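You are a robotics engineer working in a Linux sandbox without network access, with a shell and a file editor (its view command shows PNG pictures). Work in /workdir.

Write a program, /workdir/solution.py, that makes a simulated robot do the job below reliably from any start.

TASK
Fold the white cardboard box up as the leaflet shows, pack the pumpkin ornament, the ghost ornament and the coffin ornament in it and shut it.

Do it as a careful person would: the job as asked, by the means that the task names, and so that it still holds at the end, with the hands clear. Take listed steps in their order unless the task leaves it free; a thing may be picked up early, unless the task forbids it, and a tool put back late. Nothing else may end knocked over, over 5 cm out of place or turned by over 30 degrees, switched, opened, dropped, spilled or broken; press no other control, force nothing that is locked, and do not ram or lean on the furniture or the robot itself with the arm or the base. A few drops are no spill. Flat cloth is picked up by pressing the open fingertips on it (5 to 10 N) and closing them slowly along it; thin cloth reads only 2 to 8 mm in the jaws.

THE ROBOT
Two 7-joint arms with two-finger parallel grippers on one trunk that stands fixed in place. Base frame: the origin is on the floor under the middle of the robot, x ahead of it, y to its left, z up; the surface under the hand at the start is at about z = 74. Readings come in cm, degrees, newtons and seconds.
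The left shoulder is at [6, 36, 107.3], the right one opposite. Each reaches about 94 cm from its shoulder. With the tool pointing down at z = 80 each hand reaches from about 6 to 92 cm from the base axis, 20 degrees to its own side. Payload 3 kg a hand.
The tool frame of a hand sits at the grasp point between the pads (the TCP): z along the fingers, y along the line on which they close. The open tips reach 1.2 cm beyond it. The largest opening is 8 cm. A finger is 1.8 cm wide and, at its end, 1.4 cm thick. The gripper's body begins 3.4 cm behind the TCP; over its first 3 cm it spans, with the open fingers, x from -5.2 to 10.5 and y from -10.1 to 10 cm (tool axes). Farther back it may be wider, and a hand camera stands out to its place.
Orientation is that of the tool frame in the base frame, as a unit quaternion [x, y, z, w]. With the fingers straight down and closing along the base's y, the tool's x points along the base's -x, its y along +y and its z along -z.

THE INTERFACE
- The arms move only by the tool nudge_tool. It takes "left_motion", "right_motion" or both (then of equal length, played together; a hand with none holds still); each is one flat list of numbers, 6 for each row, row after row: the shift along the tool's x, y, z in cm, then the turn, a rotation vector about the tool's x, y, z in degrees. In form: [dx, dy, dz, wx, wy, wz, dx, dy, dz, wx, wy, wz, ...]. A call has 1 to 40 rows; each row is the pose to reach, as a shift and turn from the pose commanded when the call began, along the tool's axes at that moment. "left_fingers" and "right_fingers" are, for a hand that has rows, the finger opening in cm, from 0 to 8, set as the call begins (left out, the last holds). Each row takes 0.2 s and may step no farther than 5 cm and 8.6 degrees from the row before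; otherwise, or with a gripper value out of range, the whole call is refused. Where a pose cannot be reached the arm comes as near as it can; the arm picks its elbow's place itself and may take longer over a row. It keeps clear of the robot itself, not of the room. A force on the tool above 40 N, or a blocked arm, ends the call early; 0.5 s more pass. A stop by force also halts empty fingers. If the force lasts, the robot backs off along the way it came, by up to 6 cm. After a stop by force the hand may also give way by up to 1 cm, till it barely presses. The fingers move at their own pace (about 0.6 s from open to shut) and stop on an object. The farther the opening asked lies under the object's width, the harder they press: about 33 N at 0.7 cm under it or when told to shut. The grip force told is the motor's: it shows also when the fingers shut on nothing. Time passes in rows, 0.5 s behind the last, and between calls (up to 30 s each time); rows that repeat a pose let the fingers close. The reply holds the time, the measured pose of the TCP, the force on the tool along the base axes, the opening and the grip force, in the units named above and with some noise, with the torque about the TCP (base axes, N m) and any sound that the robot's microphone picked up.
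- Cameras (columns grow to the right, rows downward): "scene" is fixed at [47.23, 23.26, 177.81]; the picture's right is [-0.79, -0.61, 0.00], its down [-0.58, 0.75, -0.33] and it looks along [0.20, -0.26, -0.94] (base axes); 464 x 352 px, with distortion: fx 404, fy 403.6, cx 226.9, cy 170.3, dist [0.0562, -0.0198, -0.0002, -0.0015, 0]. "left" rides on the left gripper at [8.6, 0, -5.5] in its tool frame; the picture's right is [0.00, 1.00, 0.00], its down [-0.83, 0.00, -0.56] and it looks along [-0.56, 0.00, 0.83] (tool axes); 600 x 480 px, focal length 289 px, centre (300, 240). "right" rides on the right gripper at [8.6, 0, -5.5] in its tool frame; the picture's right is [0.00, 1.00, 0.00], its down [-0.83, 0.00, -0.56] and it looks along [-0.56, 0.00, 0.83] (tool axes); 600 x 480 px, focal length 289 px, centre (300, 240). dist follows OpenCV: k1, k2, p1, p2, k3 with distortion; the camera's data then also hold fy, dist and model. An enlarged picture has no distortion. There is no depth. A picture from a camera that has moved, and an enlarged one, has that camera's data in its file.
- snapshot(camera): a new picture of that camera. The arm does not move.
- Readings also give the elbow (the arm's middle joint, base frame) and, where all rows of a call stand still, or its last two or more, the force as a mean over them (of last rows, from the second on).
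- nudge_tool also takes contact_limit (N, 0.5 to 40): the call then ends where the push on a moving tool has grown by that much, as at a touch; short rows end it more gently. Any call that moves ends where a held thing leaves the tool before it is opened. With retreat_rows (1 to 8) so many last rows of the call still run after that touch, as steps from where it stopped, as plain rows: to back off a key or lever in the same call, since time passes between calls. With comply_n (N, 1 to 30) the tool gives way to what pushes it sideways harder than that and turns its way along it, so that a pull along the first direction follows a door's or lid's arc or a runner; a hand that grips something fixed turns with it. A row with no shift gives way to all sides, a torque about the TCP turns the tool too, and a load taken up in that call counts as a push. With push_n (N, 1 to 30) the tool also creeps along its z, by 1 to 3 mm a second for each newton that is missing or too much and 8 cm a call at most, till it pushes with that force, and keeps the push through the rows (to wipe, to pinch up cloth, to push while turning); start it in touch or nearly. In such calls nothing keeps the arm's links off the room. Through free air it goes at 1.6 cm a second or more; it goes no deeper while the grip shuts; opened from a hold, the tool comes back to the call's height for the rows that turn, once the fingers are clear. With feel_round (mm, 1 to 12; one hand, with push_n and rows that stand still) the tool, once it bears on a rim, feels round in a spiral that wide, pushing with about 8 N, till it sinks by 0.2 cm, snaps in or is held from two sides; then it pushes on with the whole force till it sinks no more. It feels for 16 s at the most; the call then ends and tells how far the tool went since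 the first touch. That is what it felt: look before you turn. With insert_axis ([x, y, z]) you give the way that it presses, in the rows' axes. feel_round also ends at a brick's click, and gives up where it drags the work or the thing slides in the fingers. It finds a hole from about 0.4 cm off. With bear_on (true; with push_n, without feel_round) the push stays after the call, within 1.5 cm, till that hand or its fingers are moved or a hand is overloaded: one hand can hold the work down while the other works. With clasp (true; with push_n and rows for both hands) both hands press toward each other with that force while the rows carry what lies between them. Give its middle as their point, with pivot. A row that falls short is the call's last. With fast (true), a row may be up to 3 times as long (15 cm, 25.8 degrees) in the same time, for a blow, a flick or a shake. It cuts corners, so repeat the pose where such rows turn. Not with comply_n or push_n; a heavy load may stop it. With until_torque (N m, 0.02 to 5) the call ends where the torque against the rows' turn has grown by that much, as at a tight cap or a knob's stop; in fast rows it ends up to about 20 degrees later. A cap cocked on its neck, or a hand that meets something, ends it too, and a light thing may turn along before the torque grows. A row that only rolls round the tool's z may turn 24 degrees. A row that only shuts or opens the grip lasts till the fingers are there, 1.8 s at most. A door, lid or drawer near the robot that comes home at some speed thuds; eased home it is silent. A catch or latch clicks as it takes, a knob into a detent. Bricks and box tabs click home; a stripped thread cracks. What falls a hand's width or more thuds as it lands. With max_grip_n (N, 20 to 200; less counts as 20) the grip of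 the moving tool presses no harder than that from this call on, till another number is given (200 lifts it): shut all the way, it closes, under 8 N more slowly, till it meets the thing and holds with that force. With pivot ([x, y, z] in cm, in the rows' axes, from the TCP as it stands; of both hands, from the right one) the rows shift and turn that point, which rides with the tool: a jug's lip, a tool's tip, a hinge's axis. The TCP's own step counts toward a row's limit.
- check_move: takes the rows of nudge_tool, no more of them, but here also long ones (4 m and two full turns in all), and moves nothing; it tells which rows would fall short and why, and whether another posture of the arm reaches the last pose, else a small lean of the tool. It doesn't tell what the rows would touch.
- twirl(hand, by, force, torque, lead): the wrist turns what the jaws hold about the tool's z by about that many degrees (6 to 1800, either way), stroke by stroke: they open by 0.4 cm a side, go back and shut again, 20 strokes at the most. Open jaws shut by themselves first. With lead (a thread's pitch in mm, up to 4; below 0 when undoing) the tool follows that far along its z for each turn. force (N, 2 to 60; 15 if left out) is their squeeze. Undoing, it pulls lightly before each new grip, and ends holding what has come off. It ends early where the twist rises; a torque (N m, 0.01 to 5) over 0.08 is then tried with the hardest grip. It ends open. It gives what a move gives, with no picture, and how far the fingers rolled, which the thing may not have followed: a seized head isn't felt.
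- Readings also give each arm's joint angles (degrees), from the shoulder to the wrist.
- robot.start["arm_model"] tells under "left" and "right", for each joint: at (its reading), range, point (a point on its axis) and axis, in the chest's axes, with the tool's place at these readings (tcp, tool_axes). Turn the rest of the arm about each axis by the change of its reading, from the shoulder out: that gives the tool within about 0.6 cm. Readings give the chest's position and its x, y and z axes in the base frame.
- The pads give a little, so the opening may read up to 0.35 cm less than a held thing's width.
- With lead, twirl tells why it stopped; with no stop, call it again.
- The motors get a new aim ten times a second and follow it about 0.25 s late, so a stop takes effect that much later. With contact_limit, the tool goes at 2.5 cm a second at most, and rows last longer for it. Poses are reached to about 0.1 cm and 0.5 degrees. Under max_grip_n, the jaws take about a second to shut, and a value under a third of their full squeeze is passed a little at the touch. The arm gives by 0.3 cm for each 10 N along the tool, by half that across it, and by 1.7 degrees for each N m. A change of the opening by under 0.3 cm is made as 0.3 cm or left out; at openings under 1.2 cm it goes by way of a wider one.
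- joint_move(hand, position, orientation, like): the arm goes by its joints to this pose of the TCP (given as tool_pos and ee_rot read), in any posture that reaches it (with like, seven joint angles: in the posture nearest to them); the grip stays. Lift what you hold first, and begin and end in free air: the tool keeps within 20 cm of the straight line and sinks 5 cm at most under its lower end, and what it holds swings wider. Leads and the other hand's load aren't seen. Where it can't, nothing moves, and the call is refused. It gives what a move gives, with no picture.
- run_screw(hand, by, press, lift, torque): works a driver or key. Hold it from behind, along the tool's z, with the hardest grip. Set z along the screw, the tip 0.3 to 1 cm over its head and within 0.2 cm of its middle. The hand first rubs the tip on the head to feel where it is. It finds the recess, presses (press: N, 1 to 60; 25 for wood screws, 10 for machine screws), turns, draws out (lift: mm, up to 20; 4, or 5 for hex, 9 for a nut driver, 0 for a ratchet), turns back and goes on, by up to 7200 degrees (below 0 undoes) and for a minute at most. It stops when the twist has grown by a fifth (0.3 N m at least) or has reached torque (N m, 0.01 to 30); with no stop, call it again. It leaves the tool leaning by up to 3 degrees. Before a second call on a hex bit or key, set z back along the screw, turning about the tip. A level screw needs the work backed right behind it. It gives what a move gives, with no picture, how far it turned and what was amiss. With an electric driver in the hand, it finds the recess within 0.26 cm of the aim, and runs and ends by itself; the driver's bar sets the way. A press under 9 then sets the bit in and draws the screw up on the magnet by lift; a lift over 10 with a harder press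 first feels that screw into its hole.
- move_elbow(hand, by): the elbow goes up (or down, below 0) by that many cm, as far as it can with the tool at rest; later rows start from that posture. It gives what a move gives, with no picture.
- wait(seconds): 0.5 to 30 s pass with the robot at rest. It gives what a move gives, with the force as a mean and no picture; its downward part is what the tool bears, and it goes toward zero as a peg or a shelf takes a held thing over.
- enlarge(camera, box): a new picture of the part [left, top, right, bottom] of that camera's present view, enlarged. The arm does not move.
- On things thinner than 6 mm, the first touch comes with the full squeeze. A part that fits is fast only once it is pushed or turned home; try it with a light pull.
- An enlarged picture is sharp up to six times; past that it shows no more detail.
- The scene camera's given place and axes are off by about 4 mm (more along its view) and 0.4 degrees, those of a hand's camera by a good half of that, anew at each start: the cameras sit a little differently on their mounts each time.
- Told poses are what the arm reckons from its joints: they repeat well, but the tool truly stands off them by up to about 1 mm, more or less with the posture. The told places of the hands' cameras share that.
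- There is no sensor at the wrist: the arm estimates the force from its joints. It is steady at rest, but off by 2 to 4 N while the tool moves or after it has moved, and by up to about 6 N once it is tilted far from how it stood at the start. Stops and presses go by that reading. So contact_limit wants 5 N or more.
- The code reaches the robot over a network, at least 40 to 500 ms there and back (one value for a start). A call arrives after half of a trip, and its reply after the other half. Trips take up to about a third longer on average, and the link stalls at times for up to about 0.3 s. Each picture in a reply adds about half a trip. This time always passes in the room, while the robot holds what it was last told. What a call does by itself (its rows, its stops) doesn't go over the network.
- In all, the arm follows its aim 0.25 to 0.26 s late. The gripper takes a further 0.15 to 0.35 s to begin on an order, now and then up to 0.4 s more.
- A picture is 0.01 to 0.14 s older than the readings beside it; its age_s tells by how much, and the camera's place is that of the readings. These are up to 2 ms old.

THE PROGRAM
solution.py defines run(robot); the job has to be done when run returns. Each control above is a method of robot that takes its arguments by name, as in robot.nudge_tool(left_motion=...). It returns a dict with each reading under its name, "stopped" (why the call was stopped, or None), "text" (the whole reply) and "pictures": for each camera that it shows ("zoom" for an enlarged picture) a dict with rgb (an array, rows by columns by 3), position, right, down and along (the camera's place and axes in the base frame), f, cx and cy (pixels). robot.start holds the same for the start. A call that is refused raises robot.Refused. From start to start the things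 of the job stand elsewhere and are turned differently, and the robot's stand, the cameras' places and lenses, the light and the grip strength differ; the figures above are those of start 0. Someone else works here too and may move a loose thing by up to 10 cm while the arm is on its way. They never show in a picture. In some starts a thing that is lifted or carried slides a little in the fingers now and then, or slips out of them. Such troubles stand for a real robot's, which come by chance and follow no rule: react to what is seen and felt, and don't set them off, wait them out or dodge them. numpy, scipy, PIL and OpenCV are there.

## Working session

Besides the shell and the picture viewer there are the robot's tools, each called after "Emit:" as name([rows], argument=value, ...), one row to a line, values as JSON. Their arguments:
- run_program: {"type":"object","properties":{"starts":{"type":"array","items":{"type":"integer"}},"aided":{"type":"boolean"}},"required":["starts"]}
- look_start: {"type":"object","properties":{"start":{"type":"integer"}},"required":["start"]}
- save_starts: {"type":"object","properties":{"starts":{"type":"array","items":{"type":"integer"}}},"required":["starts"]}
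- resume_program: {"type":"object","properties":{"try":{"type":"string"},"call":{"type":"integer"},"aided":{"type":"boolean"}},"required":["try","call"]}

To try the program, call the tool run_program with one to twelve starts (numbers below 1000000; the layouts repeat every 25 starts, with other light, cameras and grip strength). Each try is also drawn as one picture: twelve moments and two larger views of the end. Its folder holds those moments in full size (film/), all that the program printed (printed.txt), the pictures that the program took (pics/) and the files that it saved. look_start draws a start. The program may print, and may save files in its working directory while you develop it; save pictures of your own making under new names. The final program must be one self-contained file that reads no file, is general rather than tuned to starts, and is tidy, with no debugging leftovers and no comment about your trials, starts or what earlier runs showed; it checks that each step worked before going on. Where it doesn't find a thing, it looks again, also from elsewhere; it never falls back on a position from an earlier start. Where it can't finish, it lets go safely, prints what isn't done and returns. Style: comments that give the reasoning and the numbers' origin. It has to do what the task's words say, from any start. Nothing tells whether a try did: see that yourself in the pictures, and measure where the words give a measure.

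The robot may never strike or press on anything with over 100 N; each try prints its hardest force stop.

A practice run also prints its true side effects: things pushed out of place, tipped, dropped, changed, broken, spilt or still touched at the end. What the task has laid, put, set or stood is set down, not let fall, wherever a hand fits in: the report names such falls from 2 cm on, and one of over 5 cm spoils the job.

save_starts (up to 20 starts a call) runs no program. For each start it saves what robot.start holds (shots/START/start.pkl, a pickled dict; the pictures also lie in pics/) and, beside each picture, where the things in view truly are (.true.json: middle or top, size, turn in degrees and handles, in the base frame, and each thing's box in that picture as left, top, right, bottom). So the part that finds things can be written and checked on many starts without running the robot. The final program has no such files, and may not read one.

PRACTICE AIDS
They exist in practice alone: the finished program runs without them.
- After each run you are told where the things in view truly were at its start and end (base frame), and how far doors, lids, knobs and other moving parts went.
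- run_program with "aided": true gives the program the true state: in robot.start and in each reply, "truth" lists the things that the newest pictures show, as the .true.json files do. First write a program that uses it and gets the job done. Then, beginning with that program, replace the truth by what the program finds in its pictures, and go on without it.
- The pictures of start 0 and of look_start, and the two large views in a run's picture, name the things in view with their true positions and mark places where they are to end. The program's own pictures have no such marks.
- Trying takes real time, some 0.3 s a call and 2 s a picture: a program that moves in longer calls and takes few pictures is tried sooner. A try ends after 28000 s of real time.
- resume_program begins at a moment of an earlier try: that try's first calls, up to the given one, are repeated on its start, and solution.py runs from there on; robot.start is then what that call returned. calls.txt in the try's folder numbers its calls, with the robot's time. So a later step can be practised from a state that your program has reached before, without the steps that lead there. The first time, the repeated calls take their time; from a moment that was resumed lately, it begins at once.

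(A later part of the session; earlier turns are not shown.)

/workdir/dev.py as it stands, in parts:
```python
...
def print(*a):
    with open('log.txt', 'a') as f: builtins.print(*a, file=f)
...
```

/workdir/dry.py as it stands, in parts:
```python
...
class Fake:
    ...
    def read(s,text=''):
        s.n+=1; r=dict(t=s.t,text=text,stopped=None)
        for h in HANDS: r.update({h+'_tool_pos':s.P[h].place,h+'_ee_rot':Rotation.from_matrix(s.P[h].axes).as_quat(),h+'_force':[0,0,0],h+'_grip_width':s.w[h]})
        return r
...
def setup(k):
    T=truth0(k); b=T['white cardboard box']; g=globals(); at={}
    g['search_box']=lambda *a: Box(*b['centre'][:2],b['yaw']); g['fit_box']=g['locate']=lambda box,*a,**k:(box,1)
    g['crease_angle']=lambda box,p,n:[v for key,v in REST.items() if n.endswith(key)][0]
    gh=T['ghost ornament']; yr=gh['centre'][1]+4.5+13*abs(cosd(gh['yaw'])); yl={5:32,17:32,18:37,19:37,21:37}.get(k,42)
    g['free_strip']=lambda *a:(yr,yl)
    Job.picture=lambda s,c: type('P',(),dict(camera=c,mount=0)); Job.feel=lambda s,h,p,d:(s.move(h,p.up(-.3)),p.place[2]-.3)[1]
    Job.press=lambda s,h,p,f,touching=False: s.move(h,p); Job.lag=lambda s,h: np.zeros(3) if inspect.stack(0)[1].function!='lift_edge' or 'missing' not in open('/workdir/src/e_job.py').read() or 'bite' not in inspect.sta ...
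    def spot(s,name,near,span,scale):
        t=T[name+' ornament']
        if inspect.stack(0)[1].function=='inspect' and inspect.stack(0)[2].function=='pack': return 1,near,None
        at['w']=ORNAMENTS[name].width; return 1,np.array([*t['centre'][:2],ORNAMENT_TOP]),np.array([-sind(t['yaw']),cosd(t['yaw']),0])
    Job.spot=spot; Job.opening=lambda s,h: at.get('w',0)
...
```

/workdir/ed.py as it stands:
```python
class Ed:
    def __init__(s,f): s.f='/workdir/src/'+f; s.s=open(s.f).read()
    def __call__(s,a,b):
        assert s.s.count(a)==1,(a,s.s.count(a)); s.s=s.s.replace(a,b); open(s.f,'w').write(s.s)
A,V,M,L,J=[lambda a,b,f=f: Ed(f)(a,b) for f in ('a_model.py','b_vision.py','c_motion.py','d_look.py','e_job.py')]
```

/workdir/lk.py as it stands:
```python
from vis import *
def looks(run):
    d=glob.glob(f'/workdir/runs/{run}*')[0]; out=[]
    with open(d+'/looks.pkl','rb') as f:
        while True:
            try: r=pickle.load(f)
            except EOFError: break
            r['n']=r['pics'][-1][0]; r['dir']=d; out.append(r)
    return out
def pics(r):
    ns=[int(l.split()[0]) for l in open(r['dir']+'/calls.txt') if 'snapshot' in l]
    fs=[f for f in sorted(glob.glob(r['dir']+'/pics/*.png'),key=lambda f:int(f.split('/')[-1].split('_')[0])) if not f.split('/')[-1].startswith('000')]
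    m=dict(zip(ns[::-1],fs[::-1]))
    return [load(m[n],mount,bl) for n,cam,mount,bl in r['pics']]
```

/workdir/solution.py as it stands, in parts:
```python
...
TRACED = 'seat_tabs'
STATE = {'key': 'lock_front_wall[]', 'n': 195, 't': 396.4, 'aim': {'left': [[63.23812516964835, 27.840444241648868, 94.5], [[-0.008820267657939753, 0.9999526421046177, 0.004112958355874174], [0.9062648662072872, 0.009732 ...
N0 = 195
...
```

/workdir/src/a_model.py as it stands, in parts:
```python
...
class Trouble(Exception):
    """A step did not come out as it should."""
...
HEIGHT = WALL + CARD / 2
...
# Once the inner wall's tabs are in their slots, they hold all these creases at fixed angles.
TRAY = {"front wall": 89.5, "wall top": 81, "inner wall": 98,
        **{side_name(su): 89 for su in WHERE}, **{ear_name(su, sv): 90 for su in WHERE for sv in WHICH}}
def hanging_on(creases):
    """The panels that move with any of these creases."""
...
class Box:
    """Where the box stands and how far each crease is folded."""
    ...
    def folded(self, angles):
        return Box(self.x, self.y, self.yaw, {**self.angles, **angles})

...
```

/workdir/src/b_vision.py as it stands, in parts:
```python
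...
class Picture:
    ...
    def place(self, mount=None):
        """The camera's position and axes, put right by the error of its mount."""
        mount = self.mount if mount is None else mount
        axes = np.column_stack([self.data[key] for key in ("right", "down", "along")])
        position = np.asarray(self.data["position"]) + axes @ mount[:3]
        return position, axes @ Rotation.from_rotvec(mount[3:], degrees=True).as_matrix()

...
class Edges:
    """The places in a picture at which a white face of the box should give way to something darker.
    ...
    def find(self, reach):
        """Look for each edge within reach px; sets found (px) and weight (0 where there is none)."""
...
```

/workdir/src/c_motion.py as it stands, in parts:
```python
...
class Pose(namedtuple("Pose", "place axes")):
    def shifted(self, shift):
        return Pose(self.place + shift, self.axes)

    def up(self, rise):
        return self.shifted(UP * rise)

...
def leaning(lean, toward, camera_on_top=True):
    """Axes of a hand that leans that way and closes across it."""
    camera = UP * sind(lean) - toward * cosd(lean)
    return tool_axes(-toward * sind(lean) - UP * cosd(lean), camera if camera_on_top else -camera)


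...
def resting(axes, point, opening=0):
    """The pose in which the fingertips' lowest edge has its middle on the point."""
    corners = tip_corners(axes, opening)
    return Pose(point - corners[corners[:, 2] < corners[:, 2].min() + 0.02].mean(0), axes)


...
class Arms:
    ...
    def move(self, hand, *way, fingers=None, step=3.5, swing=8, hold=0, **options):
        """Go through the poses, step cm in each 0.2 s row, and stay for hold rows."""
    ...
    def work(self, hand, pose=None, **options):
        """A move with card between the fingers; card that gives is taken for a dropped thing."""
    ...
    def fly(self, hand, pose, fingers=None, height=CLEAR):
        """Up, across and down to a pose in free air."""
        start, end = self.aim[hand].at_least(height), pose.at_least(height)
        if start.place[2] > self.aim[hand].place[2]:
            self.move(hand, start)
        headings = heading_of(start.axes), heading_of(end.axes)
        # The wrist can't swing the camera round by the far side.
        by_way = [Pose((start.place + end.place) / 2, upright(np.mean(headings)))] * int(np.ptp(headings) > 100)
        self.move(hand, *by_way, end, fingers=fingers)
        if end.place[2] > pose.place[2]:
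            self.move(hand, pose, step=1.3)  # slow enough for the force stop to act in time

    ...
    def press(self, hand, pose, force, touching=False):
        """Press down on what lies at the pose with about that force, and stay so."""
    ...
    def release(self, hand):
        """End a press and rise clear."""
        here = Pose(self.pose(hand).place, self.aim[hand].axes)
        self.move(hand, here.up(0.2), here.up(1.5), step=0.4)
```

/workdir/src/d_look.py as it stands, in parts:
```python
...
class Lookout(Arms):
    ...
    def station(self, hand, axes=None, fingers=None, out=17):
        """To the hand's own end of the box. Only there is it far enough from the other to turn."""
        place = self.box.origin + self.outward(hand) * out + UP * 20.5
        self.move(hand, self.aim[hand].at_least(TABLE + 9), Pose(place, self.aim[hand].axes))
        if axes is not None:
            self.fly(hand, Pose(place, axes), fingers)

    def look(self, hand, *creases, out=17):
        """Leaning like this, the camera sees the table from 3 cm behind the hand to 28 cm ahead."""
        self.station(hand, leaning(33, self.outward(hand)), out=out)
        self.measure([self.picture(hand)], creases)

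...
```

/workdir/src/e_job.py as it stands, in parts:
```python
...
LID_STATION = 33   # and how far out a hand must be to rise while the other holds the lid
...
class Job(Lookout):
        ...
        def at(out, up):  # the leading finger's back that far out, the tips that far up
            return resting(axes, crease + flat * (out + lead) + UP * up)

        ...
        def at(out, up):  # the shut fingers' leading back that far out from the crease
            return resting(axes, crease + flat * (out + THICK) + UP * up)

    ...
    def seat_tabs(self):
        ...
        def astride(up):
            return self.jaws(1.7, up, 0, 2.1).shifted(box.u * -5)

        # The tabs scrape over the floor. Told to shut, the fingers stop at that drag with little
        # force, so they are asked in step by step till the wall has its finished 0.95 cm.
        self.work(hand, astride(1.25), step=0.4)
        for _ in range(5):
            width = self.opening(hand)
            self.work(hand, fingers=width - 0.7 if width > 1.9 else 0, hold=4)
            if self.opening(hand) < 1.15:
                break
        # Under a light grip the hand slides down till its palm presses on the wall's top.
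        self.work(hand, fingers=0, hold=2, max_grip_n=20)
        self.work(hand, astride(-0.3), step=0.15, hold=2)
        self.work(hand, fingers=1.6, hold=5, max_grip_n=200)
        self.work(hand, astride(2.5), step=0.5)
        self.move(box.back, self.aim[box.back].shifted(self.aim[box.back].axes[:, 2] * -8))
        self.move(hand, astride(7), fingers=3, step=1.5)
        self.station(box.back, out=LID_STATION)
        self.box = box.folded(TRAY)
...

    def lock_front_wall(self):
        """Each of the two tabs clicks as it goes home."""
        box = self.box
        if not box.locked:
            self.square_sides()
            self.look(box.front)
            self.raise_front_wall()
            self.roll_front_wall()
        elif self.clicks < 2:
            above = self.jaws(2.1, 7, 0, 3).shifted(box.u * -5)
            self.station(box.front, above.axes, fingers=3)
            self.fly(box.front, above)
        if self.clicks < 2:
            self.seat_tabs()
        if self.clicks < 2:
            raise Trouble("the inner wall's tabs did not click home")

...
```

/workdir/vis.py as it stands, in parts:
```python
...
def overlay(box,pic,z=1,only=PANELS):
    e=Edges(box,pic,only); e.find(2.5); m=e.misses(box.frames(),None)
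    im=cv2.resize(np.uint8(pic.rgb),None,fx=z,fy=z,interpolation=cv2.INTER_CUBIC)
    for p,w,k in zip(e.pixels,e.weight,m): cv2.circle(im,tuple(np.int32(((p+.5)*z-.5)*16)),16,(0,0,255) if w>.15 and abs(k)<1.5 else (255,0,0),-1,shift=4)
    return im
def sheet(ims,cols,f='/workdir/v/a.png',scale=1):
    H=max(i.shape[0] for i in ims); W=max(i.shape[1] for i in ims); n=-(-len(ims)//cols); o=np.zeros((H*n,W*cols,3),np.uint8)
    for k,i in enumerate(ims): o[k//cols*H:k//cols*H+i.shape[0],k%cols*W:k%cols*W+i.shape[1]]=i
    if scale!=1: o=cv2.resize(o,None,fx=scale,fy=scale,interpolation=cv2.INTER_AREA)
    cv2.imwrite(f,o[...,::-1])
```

```bash
cd /workdir && python3 - <<'E'
from ed import *
s=open('src/e_job.py').read()
a=s.index("        # Under a light grip the hand slides down"); b=s.index("    def lock_front_wall")
s=s[:a]+'''        self.work(hand, fingers=2.1, hold=3)
        self.move(box.back, self.aim[box.back].shifted(self.aim[box.back].axes[:, 2] * -8))
        self.move(hand, astride(7), step=1.2)
        self.station(box.back, out=LID_STATION)
        self.box = box.folded(TRAY)
        self.look(hand, "front wall", out=11)
        if not self.box.locked:
            raise Trouble("the front wall sprang open")
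        top = resting(leaning(0, -box.v), self.box.at(0, -7.7, HEIGHT + 0.25), 7)  # a fingertip over each tab
        self.fly(hand, top.up(1.2), fingers=7)
        self.press(hand, top, 30)
        self.release(hand)

'''+s[b:]
open('src/e_job.py','w').write(s)
A('''"wall top": 81, "inner wall": 98,''','''"wall top": 88, "inner wall": 91,''')
E
grep "look" runs/052_start105/log.txt | sed -n 3,9p | cut -c1-110; python3 - <<'E'
from lk import *
ims=[]
def sup(box,P,name,angle):
    e=Edges(box.folded({name:angle}),P,hanging_on([name])); e.find(1.0); return f'{angle}:{(e.weight-.4).sum():.0f}/{len(e.weight)}'
for run,n,c in(('052_start102',197,'far front ear'),('052_start120',68,'near side'),('052_start105',None,'far side')):
    r=[r for r in looks(run) if r['n']==n or n is None and c in r['creases']][0]; P=pics(r); x,y,yaw,A=r['true']; b=Box(x,y,yaw,A)
    print(run,r['n'],P[0].place()[0],A[c],*[sup(b,P[0],c,a) for a in (0,15,*range(57,100,3))])
    ims.append(overlay(b,P[0])[:320])
sheet(ims,2)
E
```

```text
  [68] look l s0.88 (70.0,8.2,-169) e[0.05 0.07 0.15] NS=84/84
  [87] look l s0.95 (63.5,10.0,-180) e[ 0.07 -0.12  0.22]
  [103] look l s0.90 (63.4,10.1,-180) e[0.04 0.04 0.22]
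  [124] look l s0.90 (63.2,10.2,-179) e[ 0.07  0.06 -0.06] FS=0/0
  [158] look l s0.95 (63.2,10.2,-179) e[ 0.1   0.07 -0.06] NS=84/84 FS=0/0
  [174] look l s0.90 (63.2,10.1,-179) e[ 0.09  0.04 -0.07]
  [193] look l s0.86 (63.1,10.1,-179) e[0.05 0.02 0.18] FS=83/83
052_start102 197 [ 63.05  34.34 103.71] 90.1 0:-6/15 15:-4/14 57:-2/5 60:-2/5 63:0/0 66:0/0 69:0/0 72:-2/5 75:-4/9 78:-5/12 81:-8/21 84:-8/21 87:-7/21 90:-7/21 93:-4/21 96:-6/21 99:-7/21
052_start120 68 [ 54.71 -12.13 101.19] 82.9 0:-23/58 15:-23/58 57:-2/5 60:0/0 63:0/0 66:-2/15 69:-20/86 72:-22/106 75:-23/107 78:-24/108 81:-10/108 84:-28/108 87:-29/108 90:-30/108 93:-31/108 96:-32/108 99:-33/108
052_start105 124 [ 55.73  19.73 100.93] 0.0 0:35/59 15:-17/58 57:-20/58 60:-20/58 63:7/58 66:19/58 69:21/58 72:21/58 75:-8/58 78:-16/58 81:-16/58 84:-18/58 87:-18/58 90:-19/58 93:-20/58 96:-20/58 99:-21/58
```

View /workdir/v/a.png

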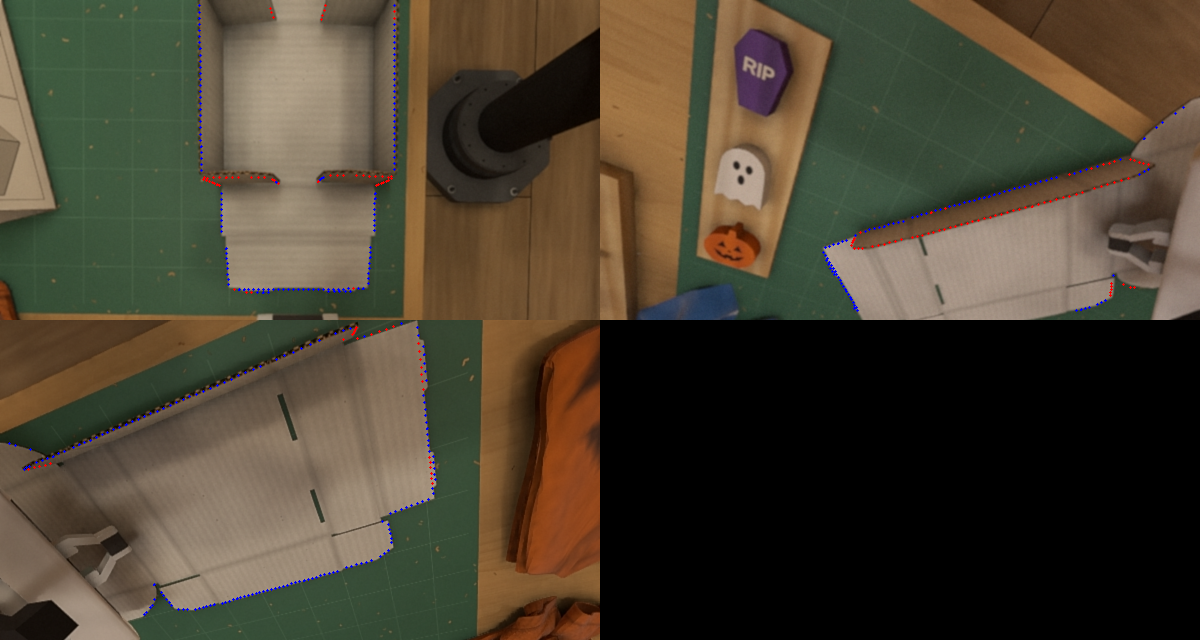

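```bash
cd /workdir; wc -l src/*.py; ls; ls runs | tail -30
```

```text
  187 src/a_model.py
  335 src/b_vision.py
  214 src/c_motion.py
  133 src/d_look.py
  588 src/e_job.py
 1457 total
build.py
check.py
clr.py
dev.py
dry.py
e1.py
e10.py
e11.py
e12.py
e13.py
e14.py
e15.py
e16.py
e17.py
e18.py
e19.py
e2.py
e20.py
e21.py
e22.py
e23.py
e24.py
e25.py
e25_ok.py
e3.py
e4.py
e5.py
e6.py
e7.py
e8.py
e9.py
ed.py
geo.py
last.sh
lib0.py
lib1.py
lib2.py
lib3.py
lk.py
log.txt
mk.py
mont.py
o1.py
o2.py
o3.py
ortho.py
pics
rep.py
runs
shots
solution.py
src
start0
t1.py
t2.py
t3.py
t4.py
t5.py
t6.py
t7.py
v
vis.py
036_start0
037_start0
038_start0
039_start0
040_start0
041_start0
042_start0
043_start0
044_start0
045_start0
046_start0
047_start0
048_start0
049_start0
050_start0
050_start13
050_start15
051_start13
052_start100
052_start101
052_start102
052_start103
052_start105
052_start113
052_start116
052_start118
052_start120
052_start122
053_start113
054_start113
```

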